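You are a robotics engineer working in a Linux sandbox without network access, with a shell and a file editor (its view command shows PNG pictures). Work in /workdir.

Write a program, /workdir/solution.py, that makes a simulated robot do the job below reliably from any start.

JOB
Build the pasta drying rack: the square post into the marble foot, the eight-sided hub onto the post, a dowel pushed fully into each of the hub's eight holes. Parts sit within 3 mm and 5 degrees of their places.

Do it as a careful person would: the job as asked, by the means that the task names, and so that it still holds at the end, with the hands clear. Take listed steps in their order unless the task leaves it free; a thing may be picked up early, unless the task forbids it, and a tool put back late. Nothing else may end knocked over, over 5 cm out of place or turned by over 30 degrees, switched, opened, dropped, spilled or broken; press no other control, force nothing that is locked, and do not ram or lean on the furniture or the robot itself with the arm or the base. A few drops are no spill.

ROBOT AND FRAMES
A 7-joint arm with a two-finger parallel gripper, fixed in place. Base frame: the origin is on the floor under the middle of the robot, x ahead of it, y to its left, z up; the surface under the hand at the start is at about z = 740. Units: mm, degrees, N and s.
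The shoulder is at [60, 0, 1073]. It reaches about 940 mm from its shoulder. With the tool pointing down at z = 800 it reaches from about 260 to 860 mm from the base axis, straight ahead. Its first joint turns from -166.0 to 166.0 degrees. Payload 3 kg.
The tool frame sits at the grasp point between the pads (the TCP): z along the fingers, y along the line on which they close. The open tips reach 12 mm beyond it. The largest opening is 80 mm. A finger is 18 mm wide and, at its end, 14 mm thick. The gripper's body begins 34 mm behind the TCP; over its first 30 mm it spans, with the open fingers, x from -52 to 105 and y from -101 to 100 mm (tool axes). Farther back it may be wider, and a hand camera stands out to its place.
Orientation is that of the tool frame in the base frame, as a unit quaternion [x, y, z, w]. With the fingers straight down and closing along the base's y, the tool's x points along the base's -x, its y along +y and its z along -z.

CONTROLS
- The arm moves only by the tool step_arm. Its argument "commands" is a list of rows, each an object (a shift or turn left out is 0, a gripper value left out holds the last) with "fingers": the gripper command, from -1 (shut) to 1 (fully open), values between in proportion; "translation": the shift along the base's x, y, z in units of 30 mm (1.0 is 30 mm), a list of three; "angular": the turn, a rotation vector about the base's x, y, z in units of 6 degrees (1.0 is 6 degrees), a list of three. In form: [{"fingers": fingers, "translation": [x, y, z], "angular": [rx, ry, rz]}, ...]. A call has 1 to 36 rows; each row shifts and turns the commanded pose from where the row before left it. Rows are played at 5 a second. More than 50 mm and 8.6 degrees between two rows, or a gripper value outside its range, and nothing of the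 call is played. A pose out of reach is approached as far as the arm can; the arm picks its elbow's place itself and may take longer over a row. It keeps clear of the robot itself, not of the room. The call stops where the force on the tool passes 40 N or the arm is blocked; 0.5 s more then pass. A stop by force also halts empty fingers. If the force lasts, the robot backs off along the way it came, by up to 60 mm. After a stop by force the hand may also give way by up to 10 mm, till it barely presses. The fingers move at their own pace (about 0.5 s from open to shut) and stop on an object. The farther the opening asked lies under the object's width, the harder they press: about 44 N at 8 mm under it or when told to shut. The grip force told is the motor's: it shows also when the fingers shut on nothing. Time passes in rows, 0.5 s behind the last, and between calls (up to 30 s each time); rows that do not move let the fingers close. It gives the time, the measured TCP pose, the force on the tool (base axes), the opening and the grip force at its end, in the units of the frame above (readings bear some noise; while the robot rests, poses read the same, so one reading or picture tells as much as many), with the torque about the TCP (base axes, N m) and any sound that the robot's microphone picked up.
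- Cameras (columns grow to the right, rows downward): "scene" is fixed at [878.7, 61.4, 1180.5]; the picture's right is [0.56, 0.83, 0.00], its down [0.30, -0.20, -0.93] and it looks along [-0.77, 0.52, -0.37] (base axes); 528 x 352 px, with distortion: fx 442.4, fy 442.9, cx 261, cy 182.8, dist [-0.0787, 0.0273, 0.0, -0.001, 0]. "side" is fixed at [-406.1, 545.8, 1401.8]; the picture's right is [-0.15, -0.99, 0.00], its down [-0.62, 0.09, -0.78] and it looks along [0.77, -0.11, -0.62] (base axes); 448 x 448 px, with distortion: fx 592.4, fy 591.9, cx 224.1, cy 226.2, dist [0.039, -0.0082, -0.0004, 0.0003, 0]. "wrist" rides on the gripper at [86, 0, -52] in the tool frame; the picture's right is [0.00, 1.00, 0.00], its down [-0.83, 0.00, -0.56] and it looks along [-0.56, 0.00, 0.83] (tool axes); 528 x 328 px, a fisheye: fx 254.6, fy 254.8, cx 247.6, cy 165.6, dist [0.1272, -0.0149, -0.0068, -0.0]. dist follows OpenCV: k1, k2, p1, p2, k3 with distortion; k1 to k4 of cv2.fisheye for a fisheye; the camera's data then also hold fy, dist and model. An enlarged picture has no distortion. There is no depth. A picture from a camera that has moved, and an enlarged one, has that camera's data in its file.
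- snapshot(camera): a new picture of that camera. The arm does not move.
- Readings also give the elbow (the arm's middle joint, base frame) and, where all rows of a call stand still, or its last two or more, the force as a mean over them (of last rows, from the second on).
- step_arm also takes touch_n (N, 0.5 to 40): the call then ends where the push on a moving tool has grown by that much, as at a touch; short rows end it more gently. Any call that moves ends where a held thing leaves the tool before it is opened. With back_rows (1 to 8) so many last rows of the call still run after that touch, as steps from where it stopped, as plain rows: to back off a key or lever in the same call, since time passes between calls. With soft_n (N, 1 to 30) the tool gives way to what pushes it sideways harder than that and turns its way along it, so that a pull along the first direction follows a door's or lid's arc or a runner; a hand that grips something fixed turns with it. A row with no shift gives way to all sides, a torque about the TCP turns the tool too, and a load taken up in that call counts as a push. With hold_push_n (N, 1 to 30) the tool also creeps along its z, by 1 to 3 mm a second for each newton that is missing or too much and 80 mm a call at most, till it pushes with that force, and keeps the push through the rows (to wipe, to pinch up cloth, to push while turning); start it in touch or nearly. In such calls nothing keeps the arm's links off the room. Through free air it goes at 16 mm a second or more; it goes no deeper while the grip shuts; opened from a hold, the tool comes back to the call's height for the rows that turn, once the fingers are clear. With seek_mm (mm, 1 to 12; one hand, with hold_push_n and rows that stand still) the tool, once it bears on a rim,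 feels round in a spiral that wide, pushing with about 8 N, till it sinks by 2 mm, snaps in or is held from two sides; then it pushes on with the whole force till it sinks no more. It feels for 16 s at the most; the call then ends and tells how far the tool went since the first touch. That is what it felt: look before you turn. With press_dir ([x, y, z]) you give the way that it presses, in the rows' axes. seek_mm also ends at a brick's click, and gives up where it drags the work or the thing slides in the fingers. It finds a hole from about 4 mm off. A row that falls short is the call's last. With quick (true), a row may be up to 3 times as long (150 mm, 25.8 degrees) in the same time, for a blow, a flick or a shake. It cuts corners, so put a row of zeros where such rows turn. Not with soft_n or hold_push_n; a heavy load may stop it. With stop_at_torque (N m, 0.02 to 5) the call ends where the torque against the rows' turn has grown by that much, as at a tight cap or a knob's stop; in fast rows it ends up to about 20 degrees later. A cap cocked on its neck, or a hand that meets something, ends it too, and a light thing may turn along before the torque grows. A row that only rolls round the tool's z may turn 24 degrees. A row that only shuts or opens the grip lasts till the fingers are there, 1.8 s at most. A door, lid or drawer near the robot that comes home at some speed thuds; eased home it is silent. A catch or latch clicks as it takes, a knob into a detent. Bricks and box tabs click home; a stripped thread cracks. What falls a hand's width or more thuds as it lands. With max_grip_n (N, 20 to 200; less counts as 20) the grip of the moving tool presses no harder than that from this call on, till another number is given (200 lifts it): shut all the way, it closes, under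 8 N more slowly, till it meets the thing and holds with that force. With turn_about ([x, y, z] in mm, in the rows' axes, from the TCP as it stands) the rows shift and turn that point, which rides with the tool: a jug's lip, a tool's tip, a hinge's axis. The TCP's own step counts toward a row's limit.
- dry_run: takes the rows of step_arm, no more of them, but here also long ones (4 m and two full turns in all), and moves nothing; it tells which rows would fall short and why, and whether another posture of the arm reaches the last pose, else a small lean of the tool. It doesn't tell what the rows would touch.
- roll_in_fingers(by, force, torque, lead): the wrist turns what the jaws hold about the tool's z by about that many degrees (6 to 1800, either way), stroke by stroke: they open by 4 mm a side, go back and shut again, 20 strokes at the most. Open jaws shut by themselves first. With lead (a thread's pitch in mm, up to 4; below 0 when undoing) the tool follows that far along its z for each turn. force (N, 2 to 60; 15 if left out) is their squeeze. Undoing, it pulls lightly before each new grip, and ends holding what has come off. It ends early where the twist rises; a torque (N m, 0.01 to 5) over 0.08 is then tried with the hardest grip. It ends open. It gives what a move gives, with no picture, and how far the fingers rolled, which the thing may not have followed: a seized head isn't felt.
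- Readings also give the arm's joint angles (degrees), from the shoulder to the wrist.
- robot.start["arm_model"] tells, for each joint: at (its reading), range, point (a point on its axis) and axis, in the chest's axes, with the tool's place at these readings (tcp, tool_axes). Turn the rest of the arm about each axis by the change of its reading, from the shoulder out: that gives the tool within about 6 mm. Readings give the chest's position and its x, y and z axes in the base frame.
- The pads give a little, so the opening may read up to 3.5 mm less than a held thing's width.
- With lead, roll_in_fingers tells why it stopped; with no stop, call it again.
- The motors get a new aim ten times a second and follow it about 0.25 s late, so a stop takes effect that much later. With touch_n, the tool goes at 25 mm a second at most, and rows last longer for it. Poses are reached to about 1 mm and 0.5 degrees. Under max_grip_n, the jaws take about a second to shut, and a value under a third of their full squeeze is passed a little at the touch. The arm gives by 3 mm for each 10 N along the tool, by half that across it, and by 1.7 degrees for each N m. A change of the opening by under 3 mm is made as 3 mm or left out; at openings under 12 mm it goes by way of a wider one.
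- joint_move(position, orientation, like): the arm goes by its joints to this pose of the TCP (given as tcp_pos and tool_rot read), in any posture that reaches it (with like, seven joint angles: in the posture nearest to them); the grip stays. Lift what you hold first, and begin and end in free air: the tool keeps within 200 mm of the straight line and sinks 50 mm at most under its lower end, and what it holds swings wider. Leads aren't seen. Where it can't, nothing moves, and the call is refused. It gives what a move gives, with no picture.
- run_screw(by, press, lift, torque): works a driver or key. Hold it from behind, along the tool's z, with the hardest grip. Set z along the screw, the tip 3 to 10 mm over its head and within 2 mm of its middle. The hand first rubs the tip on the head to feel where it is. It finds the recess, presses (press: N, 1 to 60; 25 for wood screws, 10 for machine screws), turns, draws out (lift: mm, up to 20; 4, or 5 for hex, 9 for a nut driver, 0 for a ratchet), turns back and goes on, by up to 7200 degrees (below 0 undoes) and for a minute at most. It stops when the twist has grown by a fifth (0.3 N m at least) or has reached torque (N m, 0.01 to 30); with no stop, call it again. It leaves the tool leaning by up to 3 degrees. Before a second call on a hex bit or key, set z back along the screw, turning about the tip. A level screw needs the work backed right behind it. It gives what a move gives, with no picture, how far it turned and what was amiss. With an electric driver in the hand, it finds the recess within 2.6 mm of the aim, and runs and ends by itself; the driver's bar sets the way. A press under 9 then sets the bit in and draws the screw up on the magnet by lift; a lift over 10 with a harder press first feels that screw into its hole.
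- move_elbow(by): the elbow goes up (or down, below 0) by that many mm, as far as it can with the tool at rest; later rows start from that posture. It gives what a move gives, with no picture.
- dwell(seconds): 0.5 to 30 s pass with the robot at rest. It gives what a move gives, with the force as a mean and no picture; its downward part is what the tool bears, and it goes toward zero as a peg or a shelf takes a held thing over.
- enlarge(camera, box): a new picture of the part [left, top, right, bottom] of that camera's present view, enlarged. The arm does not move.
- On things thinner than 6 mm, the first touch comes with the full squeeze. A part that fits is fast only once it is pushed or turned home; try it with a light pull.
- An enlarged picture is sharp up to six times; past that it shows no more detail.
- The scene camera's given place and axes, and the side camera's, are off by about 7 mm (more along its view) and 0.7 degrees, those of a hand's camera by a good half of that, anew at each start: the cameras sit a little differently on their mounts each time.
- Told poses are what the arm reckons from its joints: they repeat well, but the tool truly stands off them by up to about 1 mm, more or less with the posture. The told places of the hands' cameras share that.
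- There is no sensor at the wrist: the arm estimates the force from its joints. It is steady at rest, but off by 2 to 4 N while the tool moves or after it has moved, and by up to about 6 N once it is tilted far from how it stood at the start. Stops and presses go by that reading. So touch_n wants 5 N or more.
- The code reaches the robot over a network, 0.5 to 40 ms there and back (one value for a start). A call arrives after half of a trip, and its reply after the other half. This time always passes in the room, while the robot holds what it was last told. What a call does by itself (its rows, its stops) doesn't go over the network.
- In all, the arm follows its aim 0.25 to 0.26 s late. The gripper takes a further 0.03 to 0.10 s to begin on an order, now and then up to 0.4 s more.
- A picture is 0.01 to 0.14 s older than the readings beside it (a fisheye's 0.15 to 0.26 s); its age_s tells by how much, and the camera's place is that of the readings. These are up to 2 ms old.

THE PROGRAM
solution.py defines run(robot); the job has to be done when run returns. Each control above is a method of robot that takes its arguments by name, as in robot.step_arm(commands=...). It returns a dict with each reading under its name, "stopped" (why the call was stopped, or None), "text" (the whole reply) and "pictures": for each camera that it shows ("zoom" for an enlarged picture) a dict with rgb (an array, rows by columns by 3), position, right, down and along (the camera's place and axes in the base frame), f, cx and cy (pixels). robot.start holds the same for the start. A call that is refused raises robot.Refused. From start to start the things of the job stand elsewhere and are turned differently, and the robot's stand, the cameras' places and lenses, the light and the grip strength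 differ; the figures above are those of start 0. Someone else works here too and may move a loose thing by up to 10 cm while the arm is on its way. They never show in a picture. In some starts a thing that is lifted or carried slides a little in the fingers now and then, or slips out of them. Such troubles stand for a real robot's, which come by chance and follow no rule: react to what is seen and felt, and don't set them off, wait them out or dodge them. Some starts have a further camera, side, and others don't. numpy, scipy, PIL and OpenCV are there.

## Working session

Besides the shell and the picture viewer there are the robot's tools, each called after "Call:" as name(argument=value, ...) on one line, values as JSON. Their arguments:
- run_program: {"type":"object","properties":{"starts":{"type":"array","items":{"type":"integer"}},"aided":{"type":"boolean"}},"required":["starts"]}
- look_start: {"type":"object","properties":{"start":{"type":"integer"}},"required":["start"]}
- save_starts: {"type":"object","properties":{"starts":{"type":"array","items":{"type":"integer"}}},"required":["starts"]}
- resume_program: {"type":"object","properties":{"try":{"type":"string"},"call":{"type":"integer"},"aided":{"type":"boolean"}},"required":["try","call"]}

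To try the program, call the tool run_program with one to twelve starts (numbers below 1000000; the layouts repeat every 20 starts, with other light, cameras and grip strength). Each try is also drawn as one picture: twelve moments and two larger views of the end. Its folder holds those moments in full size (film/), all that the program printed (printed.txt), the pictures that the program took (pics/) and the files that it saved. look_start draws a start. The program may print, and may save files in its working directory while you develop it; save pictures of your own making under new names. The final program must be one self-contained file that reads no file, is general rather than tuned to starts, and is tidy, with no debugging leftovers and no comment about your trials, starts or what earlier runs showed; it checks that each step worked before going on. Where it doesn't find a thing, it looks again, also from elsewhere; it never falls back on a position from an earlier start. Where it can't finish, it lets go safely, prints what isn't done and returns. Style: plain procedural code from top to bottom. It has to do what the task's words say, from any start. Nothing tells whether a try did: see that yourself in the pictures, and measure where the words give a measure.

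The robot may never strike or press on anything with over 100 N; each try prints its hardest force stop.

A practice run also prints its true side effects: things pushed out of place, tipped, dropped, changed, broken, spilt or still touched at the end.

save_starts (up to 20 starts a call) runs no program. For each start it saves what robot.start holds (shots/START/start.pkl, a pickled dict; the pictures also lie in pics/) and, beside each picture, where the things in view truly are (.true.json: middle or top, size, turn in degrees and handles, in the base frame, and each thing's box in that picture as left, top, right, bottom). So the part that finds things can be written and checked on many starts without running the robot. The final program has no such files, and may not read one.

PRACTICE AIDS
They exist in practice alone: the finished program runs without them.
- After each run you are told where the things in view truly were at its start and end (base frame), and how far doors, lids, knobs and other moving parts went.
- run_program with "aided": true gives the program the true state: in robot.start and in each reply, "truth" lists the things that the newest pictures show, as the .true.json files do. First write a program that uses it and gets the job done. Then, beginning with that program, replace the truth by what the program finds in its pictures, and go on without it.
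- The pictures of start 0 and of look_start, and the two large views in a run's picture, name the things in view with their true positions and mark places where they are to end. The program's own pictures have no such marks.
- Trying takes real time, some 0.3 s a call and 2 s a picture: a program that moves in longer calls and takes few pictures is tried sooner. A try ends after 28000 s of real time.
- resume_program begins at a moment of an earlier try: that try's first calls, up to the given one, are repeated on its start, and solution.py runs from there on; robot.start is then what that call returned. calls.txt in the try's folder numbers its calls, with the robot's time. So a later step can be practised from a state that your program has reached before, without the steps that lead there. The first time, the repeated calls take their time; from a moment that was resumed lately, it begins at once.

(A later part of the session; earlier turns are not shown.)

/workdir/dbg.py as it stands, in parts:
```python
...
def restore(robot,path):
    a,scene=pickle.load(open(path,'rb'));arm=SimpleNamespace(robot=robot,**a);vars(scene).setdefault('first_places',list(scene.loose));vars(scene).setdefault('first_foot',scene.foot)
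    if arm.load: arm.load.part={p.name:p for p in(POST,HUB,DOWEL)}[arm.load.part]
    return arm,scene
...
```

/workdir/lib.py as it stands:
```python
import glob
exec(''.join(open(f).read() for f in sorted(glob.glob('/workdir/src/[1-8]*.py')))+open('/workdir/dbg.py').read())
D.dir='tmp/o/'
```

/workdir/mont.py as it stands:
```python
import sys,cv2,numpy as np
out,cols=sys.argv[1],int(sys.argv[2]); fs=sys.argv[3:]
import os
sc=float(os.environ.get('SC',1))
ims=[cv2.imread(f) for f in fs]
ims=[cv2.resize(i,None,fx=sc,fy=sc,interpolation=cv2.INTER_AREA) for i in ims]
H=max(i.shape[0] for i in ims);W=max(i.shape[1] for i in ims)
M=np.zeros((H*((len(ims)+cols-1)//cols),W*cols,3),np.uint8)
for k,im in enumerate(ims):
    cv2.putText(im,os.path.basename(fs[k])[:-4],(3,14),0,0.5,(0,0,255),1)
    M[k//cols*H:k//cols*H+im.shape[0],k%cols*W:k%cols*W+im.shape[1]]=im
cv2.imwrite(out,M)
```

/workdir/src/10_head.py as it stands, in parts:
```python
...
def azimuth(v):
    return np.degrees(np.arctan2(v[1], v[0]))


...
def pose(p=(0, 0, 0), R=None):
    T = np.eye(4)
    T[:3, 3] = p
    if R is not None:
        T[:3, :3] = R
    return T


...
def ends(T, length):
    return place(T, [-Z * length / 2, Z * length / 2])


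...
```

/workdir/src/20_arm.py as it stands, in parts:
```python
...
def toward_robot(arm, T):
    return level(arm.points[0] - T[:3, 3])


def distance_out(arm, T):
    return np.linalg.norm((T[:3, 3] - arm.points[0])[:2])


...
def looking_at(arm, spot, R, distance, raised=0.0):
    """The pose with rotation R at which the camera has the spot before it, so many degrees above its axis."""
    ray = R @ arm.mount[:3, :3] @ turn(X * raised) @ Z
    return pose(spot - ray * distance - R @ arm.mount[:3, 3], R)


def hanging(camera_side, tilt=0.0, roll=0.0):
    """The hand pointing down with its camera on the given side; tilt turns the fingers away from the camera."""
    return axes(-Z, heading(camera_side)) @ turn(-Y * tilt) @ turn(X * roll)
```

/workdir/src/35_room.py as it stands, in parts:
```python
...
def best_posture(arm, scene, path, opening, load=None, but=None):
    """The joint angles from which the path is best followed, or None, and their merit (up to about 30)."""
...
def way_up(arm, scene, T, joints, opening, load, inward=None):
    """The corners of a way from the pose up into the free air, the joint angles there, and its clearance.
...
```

View /workdir/runs/037_start88/film.png

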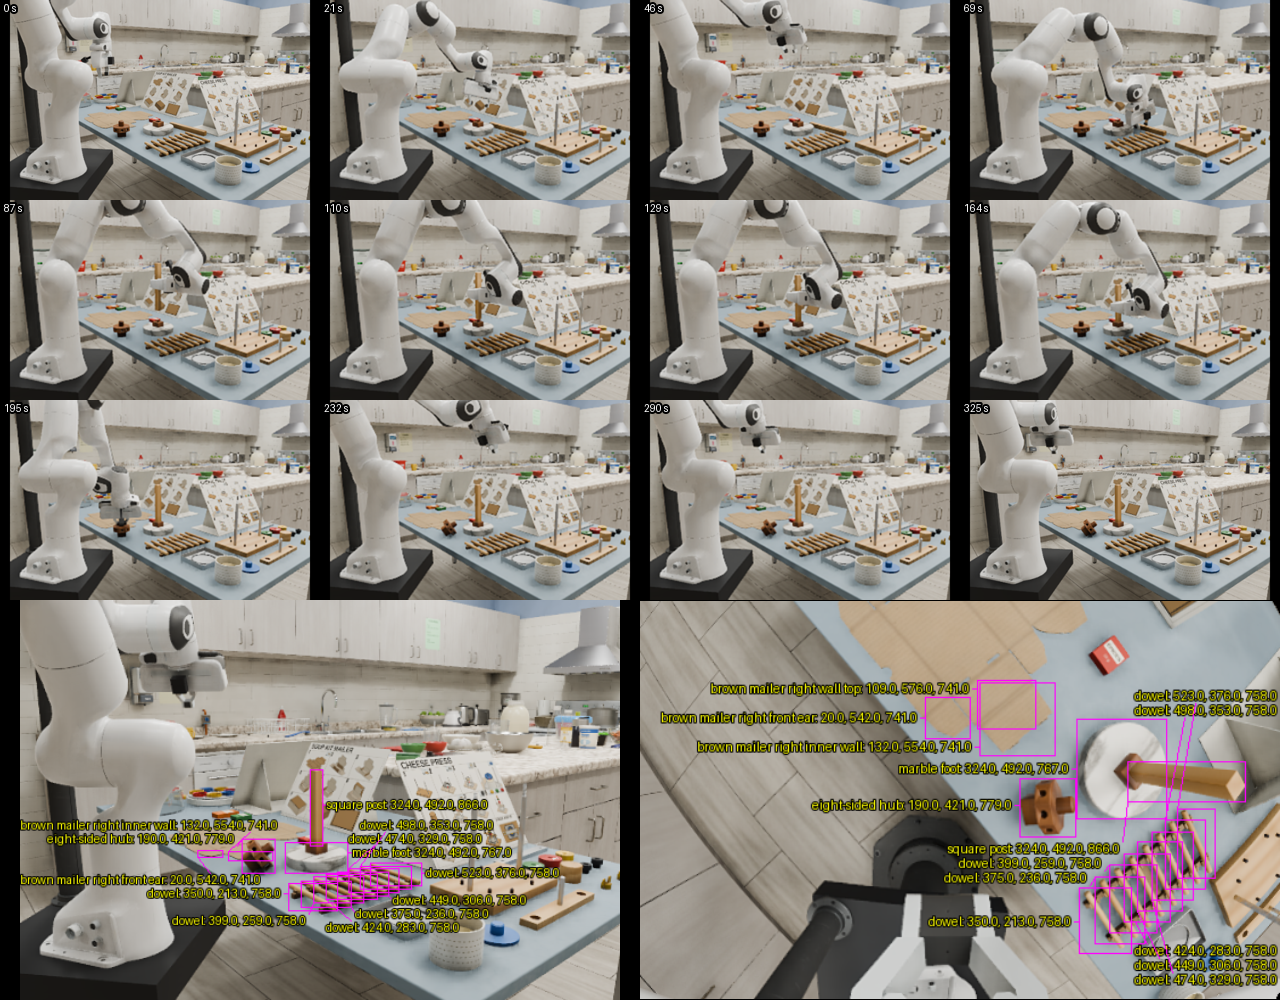

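```bash
cd /workdir; for r in 82 89; do grep -E "PUSH|TRUEDEPTH" runs/037_start$r/log.txt | sed 's/ q \[.*//' | cut -c1-230; echo; done; grep -h "TRUE d hub" runs/037_start88/log.txt | tail -2; grep -E "end moved" runs/037_start83/log.txt runs/037_start86/log.txt | cut -c1-140 | head -16; grep -l "hub slipped" runs/*/log.txt
```

```text
[218 317s]   PUSH hole 2 dir 55 len 54 pitch -174 roll -12 from [ 0.8 -0.1  1.6] f0 -0.2 1:0.1 4:1.5 7:1.7 10:1.6 13:3.4 16:0.6 18:5.4 19:7.1 22:6.8 25:7.7 -> True
[222 323s]   TRUEDEPTH after 2 {2: 14.5}
[263 387s]   PUSH hole 3 dir 101 len 53 pitch 0 roll -0 from [ 1.4 -0.7  1.9] f0 0.4 1:-0.7 4:-1.3 7:-0.3 11:2.4 13:1.7 16:0.9 20:1.4 23:0.4 25:1.5 26:2.9 28:5.8 -> True
[267 393s]   TRUEDEPTH after 3 {2: 14.5, 3: 22.2}
[305 456s]   PUSH hole 1 dir 11 len 53 pitch 8 roll 1 from [1.  0.4 1.9] f0 0.5 1:0.4 4:1.5 7:0.6 11:2.0 14:2.0 16:0.9 19:1.0 22:2.5 25:2.2 28:6.8 -> True
[309 462s]   TRUEDEPTH after 1 {1: 22.4, 2: 14.5, 3: 22.2}
[347 523s]   PUSH hole 0 dir -34 len 54 pitch -8 roll -22 from [1.  0.5 2. ] f0 1.7 1:-0.2 4:-0.3 7:0.2 10:1.4 13:0.2 16:1.3 19:0.4 22:0.8 25:3.1 26:5.3 -> True
[351 528s]   TRUEDEPTH after 0 {0: 21.7, 1: 22.2, 2: 14.5, 3: 22.2}
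[389 589s]   PUSH hole 4 dir 146 len 55 pitch -7 roll -1 from [1.1 0.2 2.1] f0 0.4 1:0.6 3:0.3 7:1.0 10:1.3 13:1.1 16:0.5 19:0.7 22:0.8 25:2.5 26:5.9 -> True
[393 595s]   TRUEDEPTH after 4 {0: 21.7, 1: 22.2, 2: 14.5, 3: 22.2, 4: 22.3}
[430 653s]   PUSH hole 7 dir -79 len 54 pitch -7 roll 1 from [ 0.5 -0.1  2.5] f0 2.5 1:1.3 4:0.6 6:-0.2 10:0.9 13:1.2 15:0.7 19:1.9 22:1.4 24:1.7 26:5.0 28:5.7 -> True
[434 658s]   TRUEDEPTH after 7 {0: 21.7, 1: 22.4, 2: 14.5, 3: 22.2, 4: 21.7, 7: 22.2}
[474 718s]   PUSH hole 6 dir -124 len 54 pitch -5 roll 1 from [1.1 0.3 1.8] f0 1.9 1:0.5 4:-0.1 7:-0.7 10:0.8 13:0.4 16:-0.1 19:0.9 22:-0.7 23:3.5 25:8.1 -> True
[478 724s]   TRUEDEPTH after 6 {0: 21.1, 1: 21.2, 2: 14.3, 3: 22.2, 4: 22.3, 6: 22.5, 7: 21.4}
[518 783s]   PUSH hole 5 dir -169 len 54 pitch -3 roll 0 from [0.8 0.  2.5] f0 0.8 1:0.6 4:0.5 7:-0.3 10:1.7 12:0.8 16:1.2 19:0.9 22:1.7 24:3.6 26:7.1 -> True
[522 789s]   TRUEDEPTH after 5 {0: 21.9, 1: 21.4, 2: 13.7, 3: 21.2, 4: 21.5, 5: 22.2, 6: 23.1, 7: 22.4}
[565 824s]   TRUEDEPTH end {0: 21.9, 1: 21.4, 2: 13.7, 3: 21.2, 4: 21.5, 5: 22.2, 6: 23.1, 7: 22.4}
[580 849s]   PUSH hole 2 dir 56 len 55 pitch -172 roll 1 from [  0.3   0.2 -15.1] f0 -0.8 18:1.8 20:2.4 24:2.1 25:5.3 27:7.4 -> True
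[584 855s]   TRUEDEPTH after 2 {0: 21.9, 1: 21.4, 2: 21.7, 3: 21.2, 4: 22.3, 5: 22.2, 6: 22.5, 7: 22.4}
[627 889s]   TRUEDEPTH end {0: 21.9, 1: 21.4, 2: 21.7, 3: 21.2, 4: 22.3, 5: 22.2, 6: 22.5, 7: 22.4}

[231 270s]   PUSH hole 2 dir 71 len 55 pitch -171 roll -12 from [ 1.1 -0.7  1.7] f0 0.2 1:0.4 4:0.6 6:0.0 10:0.8 13:1.4 15:0.8 19:-0.1 22:0.3 24:1.0 27:3.2 28:6.1 -> True
[235 275s]   TRUEDEPTH after 2 {2: 22.5}
[273 341s]   PUSH hole 3 dir 116 len 54 pitch -8 roll -0 from [ 1.1 -0.2  2.1] f0 -0.7 1:-0.1 3:-0.5 7:-0.8 9:0.4 13:0.6 16:0.9 19:-0.0 22:-0.4 25:-0.5 26:3.0 28:5.8 -> True
[277 346s]   TRUEDEPTH after 3 {2: 21.8, 3: 22.1}
[317 409s]   PUSH hole 1 dir 26 len 52 pitch 176 roll -13 from [ 1.1 -0.9  2.3] f0 2.5 1:-1.0 4:-1.0 7:-0.5 10:-1.0 13:-0.8 16:-0.3 18:3.1 20:5.9 23:5.8 25:6.7 -> True
[321 414s]   TRUEDEPTH after 1 {1: 12.1, 2: 21.8, 3: 22.1}
[360 475s]   PUSH hole 0 dir -18 len 53 pitch 8 roll -23 from [1.3 0.2 1.8] f0 2.4 1:-0.9 4:-1.1 7:0.3 10:-0.4 13:0.0 16:0.0 20:-0.4 22:0.7 25:1.0 27:4.5 29:6.4 -> True
[364 481s]   TRUEDEPTH after 0 {0: 21.8, 1: 13.1, 2: 21.1, 3: 22.1}
[402 541s]   PUSH hole 7 dir -63 len 55 pitch -8 roll -11 from [1.2 0.  1.4] f0 2.0 1:0.9 3:2.3 7:0.4 10:0.5 13:0.1 16:1.2 19:1.5 22:1.1 23:3.0 26:3.8 29:4.1 31:5.0 -> True
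[406 546s]   TRUEDEPTH after 7 {0: 19.7, 1: 14.0, 2: 21.8, 3: 21.1, 7: 22.1}
[444 607s]   PUSH hole 4 dir 162 len 55 pitch -8 roll 0 from [1.  0.1 1.8] f0 -1.6 1:0.5 4:0.6 7:1.0 10:0.5 13:1.8 16:1.9 19:0.9 22:3.7 23:6.7 27:7.0 -> True
[448 612s]   TRUEDEPTH after 4 {0: 19.7, 1: 13.0, 2: 21.8, 3: 22.1, 4: 21.8, 7: 22.1}
[485 671s]   PUSH hole 6 dir -108 len 55 pitch -8 roll 0 from [ 1.  -0.   2.1] f0 0.6 1:0.7 3:0.7 7:-0.8 10:0.2 12:-0.7 16:-0.5 19:-0.5 21:-0.6 24:1.1 24:4.1 28:5.5 -> True
[489 676s]   TRUEDEPTH after 6 {0: 19.7, 1: 13.0, 2: 22.5, 3: 22.1, 4: 21.8, 6: 22.5, 7: 22.1}
[527 737s]   PUSH hole 5 dir -153 len 54 pitch -8 roll 0 from [1.1 0.1 1.9] f0 -2.3 1:0.3 4:0.8 7:0.7 10:2.1 13:1.8 16:2.6 19:1.9 22:2.0 24:4.5 27:7.7 -> True
[531 743s]   TRUEDEPTH after 5 {0: 19.7, 1: 13.0, 2: 22.5, 3: 22.1, 4: 22.5, 5: 22.1, 6: 21.1, 7: 21.1}
[574 779s]   TRUEDEPTH end {0: 19.7, 1: 13.0, 2: 22.5, 3: 22.1, 4: 22.5, 5: 22.1, 6: 21.1, 7: 21.1}
[588 800s]   PUSH hole 1 dir 27 len 70 pitch 14 roll 0 from [  0.8   1.  -12.9] f0 0.5 16:0.6 19:1.2 22:1.0 25:0.5 26:2.7 29:7.6 -> True
[592 805s]   TRUEDEPTH after 1 {0: 20.4, 1: 22.1, 2: 22.5, 3: 22.1, 4: 21.8, 5: 21.1, 6: 21.1, 7: 22.1}
[603 822s]   PUSH hole 0 dir -18 len 70 pitch 14 roll 1 from [ -0.9   0.5 -20.1] f0 2.2 23:0.1 25:3.8 28:6.5 -> True
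[607 828s]   TRUEDEPTH after 0 {0: 21.8, 1: 22.1, 2: 22.5, 3: 22.1, 4: 22.5, 5: 22.1, 6: 21.1, 7: 21.1}
[651 862s]   TRUEDEPTH end {0: 21.8, 1: 22.1, 2: 22.5, 3: 22.1, 4: 22.5, 5: 22.1, 6: 21.1, 7: 21.1}

[236 293s]   locate hub None  q 0.32 d053 TRUE d hub [190.0, 421.0, 779.0] yaw 19.0 tilt 56
[252 309s]   locate hub None  q 0.33 d057 TRUE d hub [190.0, 421.0, 779.0] yaw 19.0 tilt 56
runs/037_start83/log.txt:[577 790s]    end moved [-0.8 -0.7 -0.6] oblique 1 q 1.00 d171
runs/037_start83/log.txt:[579 792s]    end moved [-0.3 -0.4 -0.8] oblique 1 q 1.00 d172
runs/037_start83/log.txt:[581 794s]    end moved [ 0.1 -0.3 -0.7] oblique 1 q 1.00 d173
runs/037_start83/log.txt:[583 796s]    end moved [-0.8 -0.4  2.1] oblique 1 q 1.00 d174
runs/037_start83/log.txt:[585 798s]    end moved [-0.6 -0.3  1.2] oblique 1 q 1.00 d175
runs/037_start83/log.txt:[587 800s]    end moved [-0.3 -0.4  0.1] oblique 1 q 1.00 d176
runs/037_start83/log.txt:[589 803s]    end moved [ 1.6 -0.   0. ] oblique 21 q -0.91 d177
runs/037_start83/log.txt:[591 804s]    end moved [ 0.3 -0.3  0.2] oblique 21 q 0.67 d178
runs/037_start86/log.txt:[527 770s]    end moved [-0.5 -0.5 -0.6] oblique 0 q 1.00 d104
runs/037_start86/log.txt:[529 772s]    end moved [-0.1 -0.6 -1.9] oblique 0 q 1.00 d105
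runs/037_start86/log.txt:[531 774s]    end moved [ 0.6 -1.2 -4.9] oblique 1 q 1.00 d106
runs/037_start86/log.txt:[533 776s]    end moved [-0.8 -0.9  0.9] oblique 0 q 1.00 d107
runs/037_start86/log.txt:[535 778s]    end moved [-0.3 -0.6  0.7] oblique 0 q 1.00 d108
runs/037_start86/log.txt:[537 780s]    end moved [ 0.3 -0.5  0.6] oblique 0 q 1.00 d109
runs/037_start86/log.txt:[539 782s]    end moved [ 0.9  0.1 -0.3] oblique 21 q 0.98 d110
runs/037_start86/log.txt:[541 784s]    end moved [-1.8 -0.  -0. ] oblique 21 q 1.00 d111
runs/023_start18/log.txt
runs/028_start28/log.txt
runs/028_start33/log.txt
runs/028_start34/log.txt
runs/028_start35/log.txt
runs/028_start36/log.txt
runs/028_start37/log.txt
runs/028_start38/log.txt
runs/032_start59/log.txt
runs/037_start88/log.txt
```

```bash
cd /workdir; grep -h "end moved" runs/037_*/log.txt | awk '{for(i=1;i<=NF;i++) if($i=="oblique") printf "%s/%s ",$(i+1),$(i+3); if(NR%8==0) print ""}'; SC=0.6 python3 mont.py tmp/m.png 4 runs/037_start83/d17[78]* runs/037_start86/d11[01]* $(grep "end moved" runs/037_start84/log.txt | sed -n 3p | awk '{print "runs/037_start84/"$NF"_end.jpg"}') $(grep "end moved" runs/037_start91/log.txt | sed -n 3p | awk '{print "runs/037_start91/"$NF"_end.jpg"}') $(grep "end moved" runs/037_start92/log.txt | sed -n 4p | awk '{print "runs/037_start92/"$NF"_end.jpg"}') $(grep "end moved" runs/037_start89/log.txt | sed -n 7p | awk '{print "runs/037_start89/"$NF"_end.jpg"}')
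cat > t44.py <<'E'
from lib import *
import glob
for run in ('037_start83','037_start86'):
    arm,scene=restore(None,sorted(glob.glob('runs/%s/state*gauge*'%run))[0])
    R = hanging(azimuth(-toward_robot(arm, scene.hub)), -34)
    for h,T in sorted(scene.filled.items()):
        e=ends(scene.hub@T,160)[1];P=looking_at(arm,e,R,220)
        j,m=best_posture(arm,scene,[P],24);print(run,h,round(distance_out(arm,pose(e))),m,j,j is not None and way_up(arm,scene,P,j,24,None)[2])
print(arm.range)
E
python3 t44.py
```

```text
1/1.00 1/1.00 2/1.00 1/1.00 1/1.00 1/1.00 20/0.98 10/1.00 
1/1.00 0/1.00 0/1.00 1/1.00 1/1.00 1/1.00 21/1.00 11/1.00 
0/1.00 0/1.00 1/1.00 0/1.00 1/1.00 1/1.00 21/1.00 11/1.00 
1/1.00 1/1.00 1/1.00 1/1.00 1/1.00 1/1.00 21/-0.91 21/0.67 
1/1.00 1/1.00 1/-0.70 1/1.00 1/1.00 11/1.00 22/1.00 1/1.00 
1/1.00 1/1.00 1/1.00 1/1.00 1/1.00 1/1.00 21/0.92 21/1.00 
0/1.00 0/1.00 1/1.00 0/1.00 0/1.00 0/1.00 21/0.98 21/1.00 
1/1.00 1/1.00 1/1.00 1/1.00 1/1.00 1/1.00 21/1.00 21/1.00 
2/1.00 2/1.00 2/1.00 1/1.00 2/1.00 2/1.00 20/1.00 9/1.00 
1/1.00 1/1.00 1/1.00 1/0.98 1/1.00 1/1.00 21/1.00 1/1.00 
1/1.00 1/0.98 1/1.00 1/0.98 1/1.00 1/1.00 21/0.98 1/1.00 
3/1.00 3/1.00 2/1.00 3/1.00 3/1.00 2/1.00 24/1.00 22/1.00 
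0/1.00 0/1.00 0/-0.92 1/1.00 1/1.00 0/1.00 22/1.00 22/1.00 
1/1.00 1/1.00 1/1.00 1/1.00 1/1.00 1/1.00 12/1.00 22/1.00 
037_start83 0 808 23.78407037867428 [  61.21   22.21    3.24   92.87    6.78   31.45 -193.24] 99.62839268989688
037_start83 1 835 28.852886279633946 [  74.79   27.2    -0.49   85.65   -1.69   33.18 -176.81] 81.68506688818881
037_start83 2 776 28.065388676133303 [  87.03   16.68   -3.12  101.23  -11.85   29.25 -159.41] 105.59774379324307
037_start83 3 655 28.1168391183164 [  92.14   -3.41   -2.94  126.29  -22.1    25.93 -145.96] 123.03248253699604
037_start83 4 526 28.7785947659306 [  85.69  -26.49   -0.74  149.92  -18.05   24.27 -153.08] 133.1106762615533
037_start83 5 482 25.068622532450675 [  68.56  -35.7     0.22  157.86    5.25   23.97 -187.72] 134.92122465526793
037_start83 6 570 7.969658311673472 [  73.83  -18.66  -17.48  142.84    9.87   22.57 -204.79] 138.13753007350536
037_start83 7 705 1.5114099183942038 [  22.31    5.51   34.96  116.42   12.91   26.8  -206.  ] 125.38202329704697
037_start86 0 793 28.594118853722502 [  54.04   19.34    1.35   97.58    4.89   29.29 -188.61] 84.88848747949014
037_start86 1 791 28.519606008387807 [  67.56   19.04   -1.6    98.12   -5.76   29.12 -169.86] 85.53380305630499
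037_start86 2 709 27.893176815749207 [  79.06    5.81   -3.69  116.27  -18.63   26.09 -150.31] 111.12595647347325
037_start86 3 575 28.58941704392216 [  79.72  -16.87   -1.37  140.65  -24.61   25.59 -142.56] 137.4027069345416
037_start86 4 462 22.455348117724444 [  69.9   -40.03   -0.61  160.36  -12.25   26.51 -161.59] 134.56746784491887
037_start86 5 467 19.866730033904417 [  52.91  -38.93   -3.18  159.78    8.78   25.86 -197.18] 134.458291009419
037_start86 6 584 3.922192949443314 [  73.54  -17.22  -31.87  140.54    5.48   22.03 -204.52] 132.4190242792575
037_start86 7 715 7.958307353193895 [  32.7     6.67   13.47  114.65   14.83   26.57 -206.  ] 116.85705432612873
[[-164.  164.]
 [ -99.   99.]
 [-164.  164.]
 [   6.  174.]
 [-164.  164.]
 [ -33.  179.]
 [-209.  119.]]
```

View /workdir/tmp/m.png

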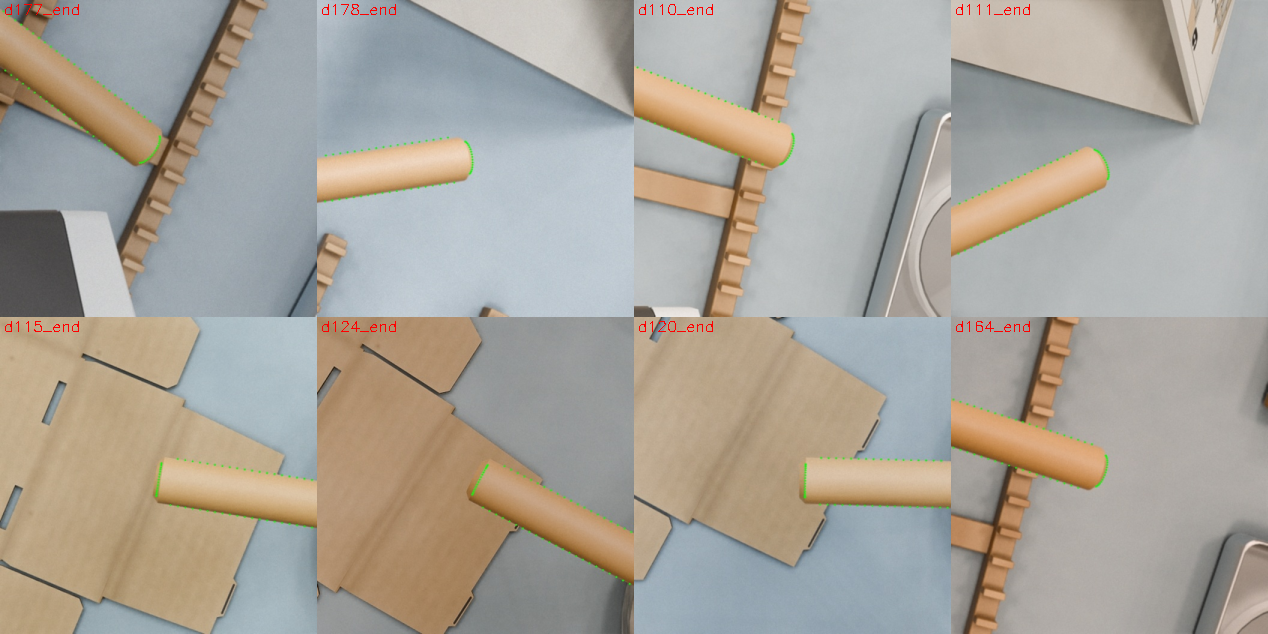

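```bash
cd /workdir; ls; wc -l src/*; cat src/10_head.py src/20_arm.py
```

```text
__pycache__
base.py
dbg.py
drops_028.txt
drops_off.txt
ed.py
exp1.py
exp2.py
exp3.py
exp4.py
exp5.py
exp6.py
exp7.py
exp8.py
exp9.py
expj.py
expk.py
expl.py
feas.py
geo1.py
hand.py
lg.sh
lib.py
mk.sh
mont.py
off.py
old
pics
rect.py
runs
shots
solution.py
src
start0
t1.py
t10.py
t11.py
t12.py
t13.py
t14.py
t15.py
t16.py
t17.py
t18.py
t19.py
t2.py
t20.py
t21.py
t22.py
t23.py
t24.py
t25.py
t26.py
t27.py
t28.py
t29.py
t3.py
t30.py
t30p.py
t31.py
t32.py
t33.py
t34.py
t35.py
t36.py
t37.py
t38.py
t39.py
t4.py
t40.py
t41.py
t42.py
t43.py
t44.py
t5.py
t6.py
t7.py
t8.py
t9.py
tab.py
tdet.py
tmp
  183 src/10_head.py
  238 src/20_arm.py
  428 src/30_vision.py
  164 src/35_room.py
  165 src/40_find.py
  144 src/45_grip.py
  131 src/50_post.py
   96 src/60_hub.py
  289 src/70_dowels.py
  110 src/80_run.py
 1948 total
"""Builds the pasta drying rack: the post into the foot, the hub onto the post, eight dowels into the hub.

The hand camera finds every part and measures it by fitting its edges. Poses are 4 x 4 matrices in the
base frame; lengths are in mm and angles in degrees.
"""
from contextlib import suppress
from copy import copy
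from itertools import product
from types import SimpleNamespace

import cv2
import numpy as np
from scipy.optimize import least_squares
from scipy.spatial.transform import Rotation

X, Y, Z = np.eye(3)
TABLE = 740.0

# The parts. Foot and hub have their origin in the middle of their underside; post and dowel have it in
# their middle and lie along their z.
FOOT_RADIUS, MARBLE_TOP, COLLAR_TOP = 80.0, 30.0, 55.0
COLLAR_HALF, SOCKET_HALF, SOCKET_DEPTH = 21.0, 12.2, 49.0
POST_HALF, POST_LENGTH = 12.0, 240.0
HUB_HALF, HUB_UNDERSIDE, HUB_TOP, HUB_SOCKET = 40.0, 28.0, 52.0, 28.0
HOLE_HEIGHT, HOLE_RADIUS, HOLE_DEPTH = 40.0, 6.15, 22.0
KNOB_RADIUS, KNOB_TOP = 13.0, 78.0
DOWEL_RADIUS, DOWEL_LENGTH, DOWEL_ON_REST = 6.0, 160.0, 18.0
POST_TOP = COLLAR_TOP - SOCKET_DEPTH + POST_LENGTH
HUB_ON_POST = POST_TOP - HUB_SOCKET

# The arm: from shoulder to wrist when stretched, and where the wrist lies from the TCP.
ARM_LENGTH, WRIST_BEHIND, WRIST_ASIDE = 719.4, 207.2, 88.0

# The hand as boxes in the tool frame, each by two corners, and one finger from its pad's face.
HAND = np.array([[[-20, -97, -44], [20, 97, -34]], [[-24, -103, -80], [24, 103, -42]],
                 [[-31, -92, -107], [31, 92, -70]], [[-88, -46, -150], [88, 46, -107]],
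                 [[-53, -17, -84], [-30, 17, -46]], [[20, -10, -107], [85, 10, -62]],
                 [[75, -14, -84], [99, 14, -48]], [[99, -14, -78], [111, 14, -56]]], float)
FINGER = np.array([[[-9, 0, -10], [9, 14, 12]], [[-10, 9, -22], [10, 20, -6]], [[-11, 13, -35], [11, 27, -22]]], float)

# With the TCP this high above the table, the hand swings clear over the finished rack.
FREE_HEIGHT = 400.0

# With the foot farther than this from the shoulder, the hub's far holes are out of reach.
FOOT_REACH = 744.0


class Trouble(Exception):
    """A step that can't be finished."""


class NoWay(Trouble):
    """A place that the arm can't get to."""


# ---------------------------------------------------------------- geometry

def unit(v):
    v = np.asarray(v, float)
    return v / np.maximum(np.linalg.norm(v, axis=-1, keepdims=True), 1e-12)


def level(v):
    """The level direction of a vector."""
    return unit([v[0], v[1], 0.0])


def heading(angle):
    return np.array([np.cos(np.radians(angle)), np.sin(np.radians(angle)), 0.0])


def azimuth(v):
    return np.degrees(np.arctan2(v[1], v[0]))


def wrap(angle, period=360.0):
    return (angle + period / 2) % period - period / 2


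def angle_between(a, b):
    return np.degrees(np.arccos(np.clip(unit(a) @ unit(b), -1, 1)))


def turn(rotvec):
    return Rotation.from_rotvec(np.array(rotvec, float), degrees=True).as_matrix()


def rotvec(R):
    return Rotation.from_matrix(R).as_rotvec(degrees=True)


def axes(z, x):
    """The rotation with this z axis, and an x axis as near to the given one as can be."""
    z = unit(z)
    x = unit(x - z * (x @ z))
    return np.column_stack([x, np.cross(z, x), z])


def pose(p=(0, 0, 0), R=None):
    T = np.eye(4)
    T[:3, 3] = p
    if R is not None:
        T[:3, :3] = R
    return T


def upright(p, yaw):
    return pose(p, turn(Z * yaw))


def inverse(T):
    return pose(-T[:3, :3].T @ T[:3, 3], T[:3, :3].T)


def place(T, points):
    return np.asarray(points, float) @ T[:3, :3].T + T[:3, 3]


def shifted(T, d):
    return pose(T[:3, 3] + d, T[:3, :3])


def turned(T, by, about):
    R = turn(by)
    return pose(about + R @ (T[:3, 3] - about), R @ T[:3, :3])


def difference(A, B):
    """The shift and the turn that lead from pose A to pose B."""
    return B[:3, 3] - A[:3, 3], rotvec(B[:3, :3] @ A[:3, :3].T)


def blend(A, B, t):
    d, w = difference(A, B)
    return pose(A[:3, 3] + t * d, turn(t * w) @ A[:3, :3])


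def distance_to_segment(points, a, b):
    t = np.clip((points - a) @ (b - a) / max((b - a) @ (b - a), 1e-9), 0, 1)
    return np.linalg.norm(points - a - t[..., None] * (b - a), axis=-1)


def ends(T, length):
    return place(T, [-Z * length / 2, Z * length / 2])


def apart(A, B):
    return np.linalg.norm(A[:3, 3] - B[:3, 3])


def ends_apart(A, B, length=DOWEL_LENGTH):
    """How far the ends of a bar at pose A lie from those at pose B, whichever way round."""
    return min(np.linalg.norm(ends(A, length) - ends(B, length)[::way], axis=1).max() for way in (1, -1))


def backed(T, distance):
    return T @ pose(-Z * distance)


def in_socket(foot, quarter=0):
    """The pose of the post standing in the foot; its z points down."""
    return foot @ pose(Z * (POST_TOP - POST_LENGTH / 2), axes(-Z, heading(90 * quarter)))


def on_post(post, quarter=0):
    """The pose of the hub sitting on the standing post."""
    return upright(ends(post, POST_LENGTH)[0] - Z * HUB_SOCKET, azimuth(post[:3, 0]) + 90 * quarter)


def in_hole(hub, hole, depth=HOLE_DEPTH, roll=0.0):
    """The pose of a dowel that is so deep in this hole; its z points outward, and its x up but for the roll."""
    out = heading(45 * hole)
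    return hub @ pose(Z * HOLE_HEIGHT + out * (HUB_HALF - depth + DOWEL_LENGTH / 2), axes(out, Z) @ turn(Z * roll))


def mouth_of(hub, hole):
    return place(hub, Z * HOLE_HEIGHT + heading(45 * hole) * HUB_HALF)


def depth_in(hub, hole, dowel):
    return HUB_HALF - place(inverse(hub) @ dowel, -Z * DOWEL_LENGTH / 2) @ heading(45 * hole)


# ---------------------------------------------------------------- the arm's joints

def chain(arm, joints):
    """The tool's pose at these joint angles, with a point on each joint's axis and that axis."""
    T, points, directions = np.eye(4), [], []
    for point, axis, change in zip(arm.points, arm.axes, np.radians(joints - arm.zero)):
        points.append(T[:3, :3] @ point + T[:3, 3])
        directions.append(T[:3, :3] @ axis)
        R = cv2.Rodrigues(axis * change)[0]
        T = T @ pose(point - R @ point, R)
    return T @ arm.tool, np.array(points), np.array(directions)


def toward_robot(arm, T):
    return level(arm.points[0] - T[:3, 3])


def distance_out(arm, T):
    return np.linalg.norm((T[:3, 3] - arm.points[0])[:2])


def stretch_left(arm, T):
    """By how much the arm could still be stretched at this pose."""
    to_shoulder = arm.points[0] - place(T, -Z * WRIST_BEHIND)
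    along = to_shoulder @ T[:3, 2]
    return ARM_LENGTH - np.hypot(np.linalg.norm(to_shoulder - along * T[:3, 2]) - WRIST_ASIDE, along)


def joint_room(arm, joints):
    return np.minimum(joints - arm.range[:, 0], arm.range[:, 1] - joints).min()


def solve(arm, T, seed):
    """Joint angles near the seed that reach the pose with the elbow up, or None."""
    if stretch_left(arm, T) < 0:
        return None
    joints = np.array(seed, float)
    low, high = arm.range[:, 0] + 3, arm.range[:, 1] - 3
    low[3] = max(low[3], 28)
    for count in range(40):
        now, points, directions = chain(arm, joints)
        d, w = difference(now, T)
        if count > 5 and np.linalg.norm(d) < 0.5 and np.linalg.norm(w) < 0.2:
            return joints
        J = np.vstack([np.cross(directions, now[:3, 3] - points).T / 300, directions.T])
        wish = np.maximum(low + 15 - joints, 0) - np.maximum(joints - high + 15, 0)
        wish[2] -= 0.2 * joints[2]
        free = np.ones(7)
        for _ in range(2):
            pinv = (J * free).T @ np.linalg.inv(J * free @ J.T + 3e-4 * np.eye(6))
            step = pinv @ np.r_[np.degrees(d / 300), w] + (count < 5) * (np.eye(7) - pinv @ J) @ (wish * free)
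            free = free * ((joints > low) | (step > 0)) * ((joints < high) | (step < 0))
        joints = np.clip(joints + step * min(1, 20 / max(abs(step).max(), 1e-9)), low, high)
    return None


def postures(arm, T):
    """The different postures that reach the pose."""
    side = azimuth(place(T, -Z * WRIST_BEHIND) - arm.points[0])
    found = []
    for wrist in (0,) if T[2, 2] < -0.6 else (0, 75, -75, 135, -135):
        seed = np.array([side, 20, 0, 100, wrist, 55, 0.0])
        now = chain(arm, seed)[0]
        aligned = turn(unit(np.cross(now[:3, 2], T[:3, 2])) * angle_between(now[:3, 2], T[:3, 2])) @ now[:3, 0]
        for roll in -azimuth(T[:3, :3].T @ aligned) + np.array([0, -360, 360]):
            if arm.range[6, 0] - 45 < roll < arm.range[6, 1] + 45:
                joints = solve(arm, T, np.r_[seed[:6], roll])
                if joints is not None and all(abs(joints - other).max() > 25 for other in found):
                    found.append(joints)
    return found


# ---------------------------------------------------------------- moving

def connect(robot):
    """All that the program keeps in mind about the robot."""
    start, model = robot.start, robot.start["arm_model"]
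    chest = pose(start["chest position"], np.array(start["chest axes"]).T)
    arm = SimpleNamespace(
        robot=robot, zero=np.array(model["at"]), range=np.array(model["range"]),
        points=place(chest, model["point"]), axes=unit(np.array(model["axis"]) @ chest[:3, :3].T),
        tool=chest @ pose(model["tcp"], axes(model["tool_axes"][2], np.array(model["tool_axes"][0]))),
        lens=make_view(start["pictures"]["wrist"]), mount_error=np.eye(4), calibrated=False, load=None)
    note(arm, start)
    arm.aim = arm.tcp
    arm.mount = inverse(arm.tcp) @ arm.lens.told
    return arm


def note(arm, reply):
    """Takes in a call's readings. Gives why the call was stopped, or None."""
    arm.tcp = pose(reply["tcp_pos"], Rotation.from_quat(reply["tool_rot"]).as_matrix())
    arm.joints = np.array(reply["joint angles"])
    arm.force = np.array(reply.get("mean force") or reply["wrist_force"])
    arm.opening = reply["opening"]
    if reply.get("stopped"):
        arm.aim = arm.tcp
    if arm.load and arm.opening < arm.load.part.width - 5:
        lost, arm.load, arm.aim = arm.load, None, arm.tcp
        raise Trouble(f"the {lost.part.name} slipped out of the fingers")
    return reply.get("stopped")


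def straight(A, B, step=40.0):
    d, w = difference(A, B)
    count = int(max(1, np.ceil(np.linalg.norm(d) / step), np.ceil(np.linalg.norm(w) / min(8.0, step / 2))))
    return [blend(A, B, (i + 1) / count) for i in range(count)]


def glide(arm, T, step=30.0, **options):
    """Moves straight to the pose, by step mm a row, and comes to rest. Gives why it was stopped, or None."""
    path = straight(arm.aim, T, step) + [T, T]
    for first in range(0, len(path), 36):
        rows = []
        for P in path[first:first + 36]:
            d, w = difference(arm.aim, P)
            rows.append({"translation": (d / 30).round(7).tolist(), "angular": (w / 6).round(7).tolist()})
            arm.aim = P
        stopped = note(arm, arm.robot.step_arm(commands=rows, **options))
        if stopped:
            return stopped
    return None


def move(arm, T, step=30.0, **options):
    """Glides through free air, and checks that the hand gets there."""
    stopped = glide(arm, T, step, **options)
    if stopped:
        raise Trouble(f"the hand was stopped on its way ({stopped})")
    if apart(arm.tcp, T) > 8:
        arm.aim = arm.tcp
        raise NoWay("the hand didn't get where it should")


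def steer(arm, wanted, step=3.0):
    """Goes through poses that lie close together, taking half of the miss at each off on the way to the next."""
    was = arm.aim
    for T in wanted:
        move(arm, T @ inverse(was) @ blend(arm.aim, was @ inverse(arm.tcp) @ arm.aim, 0.5), step)
        was = T


def jump(arm, T, joints, halvings=2):
    """Goes by the joints to a pose in free air; if that is refused, by way of the posture halfway there."""
    try:
        reply = arm.robot.joint_move(
            position=T[:3, 3].tolist(), orientation=Rotation.from_matrix(T[:3, :3]).as_quat().tolist(),
            like=joints.tolist())
    except arm.robot.Refused as refusal:
        if not halvings:
            raise NoWay(f"the arm can't swing there ({refusal})")
        halfway = (arm.joints + joints) / 2
        via = chain(arm, halfway)[0]
        jump(arm, shifted(via, Z * max(T[2, 3] - via[2, 3], 0)), halfway, halvings - 1)
        return jump(arm, T, joints, halvings - 1)
    stopped = note(arm, reply)
    arm.aim = arm.tcp
    if stopped:
        raise Trouble(f"the arm was stopped on its way ({stopped})")


def press_down(arm, force, rows, goal=None):
    """Presses down with the force (N) for so many rows. In the first two the hand turns and shifts to the goal."""
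    d, w = difference(arm.tcp, arm.tcp if goal is None else goal)
    half = {"translation": (d * [1, 1, 0] / 60).tolist(), "angular": (w / 12).tolist()}
    note(arm, arm.robot.step_arm(commands=[half] * 2 + [{}] * (rows - 2), hold_push_n=float(np.clip(force, 1, 30)),
                                 press_dir=[0, 0, -1]))
    arm.aim = arm.tcp


def ease_off(arm, free):
    """Raises the hand's aim till the upward force is back near the free one (N)."""
    for _ in range(8):
        if arm.force[2] - free < 3:
            break
        glide(arm, shifted(arm.aim, Z * np.clip(0.3 * (arm.force[2] - free), 1.5, 6)), 3)
    arm.aim = arm.tcp


def set_fingers(arm, opening):
    held, arm.load = arm.load, None
    note(arm, arm.robot.step_arm(commands=[{"fingers": opening / 40 - 1}, {}, {}]))
    if held:
        arm.aim = arm.tcp


# ---------------------------------------------------------------- the hand camera

def finger_boxes(opening):
    finger = FINGER + Y * opening / 2
    return np.sort(np.concatenate([finger, finger * [1, -1, 1]]), axis=1)


def from_hand(arm, view, tcp):
    """The view as the camera has it with the hand at this pose, past the fingers and what they hold."""
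    view = copy(view)
    view.tcp, view.camera = tcp, tcp @ arm.mount @ arm.mount_error
    view.boxes = finger_boxes(arm.opening) + [[-1, 0, -1], [1, 0, 1]]
    if arm.load:
        view.beads = beads_at(arm.load.part, tcp @ arm.load.held) + [0, 0, 0, 1.5]
    return view


def hand_view(arm, picture):
    view = make_view(picture)
    return from_hand(arm, view, view.told @ inverse(arm.mount))


def wide_view(arm):
    return hand_view(arm, arm.robot.snapshot(camera="wrist")["pictures"]["wrist"])


def close_view(arm, points, border):
    """An enlarged picture of these points with a border (mm) round them, or None if they are out of view."""
    lens = from_hand(arm, arm.lens, arm.tcp)
    pixels = project(lens, points)
    pad = border * lens.focal[0] / np.linalg.norm(points - lens.camera[:3, 3], axis=1)[:, None]
    wide = np.linalg.norm((pixels - lens.centre) / lens.focal, axis=1) < 0.95
    if not (wide & in_picture(lens, pixels, 0)).any():
        return None
    low, high = (pixels - pad)[wide].min(0), (pixels + pad)[wide].max(0)
    middle, half = (low + high) / 2, np.maximum((high - low) / 2, 20)
    box = np.r_[np.maximum(middle - half, 0), np.minimum(middle + half, lens.size)]
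    picture = arm.robot.enlarge(camera="wrist", box=[int(round(b)) for b in box])["pictures"]["zoom"]
    return hand_view(arm, picture)


def looking_at(arm, spot, R, distance, raised=0.0):
    """The pose with rotation R at which the camera has the spot before it, so many degrees above its axis."""
    ray = R @ arm.mount[:3, :3] @ turn(X * raised) @ Z
    return pose(spot - ray * distance - R @ arm.mount[:3, 3], R)


def hanging(camera_side, tilt=0.0, roll=0.0):
    """The hand pointing down with its camera on the given side; tilt turns the fingers away from the camera."""
    return axes(-Z, heading(camera_side)) @ turn(-Y * tilt) @ turn(X * roll)
```

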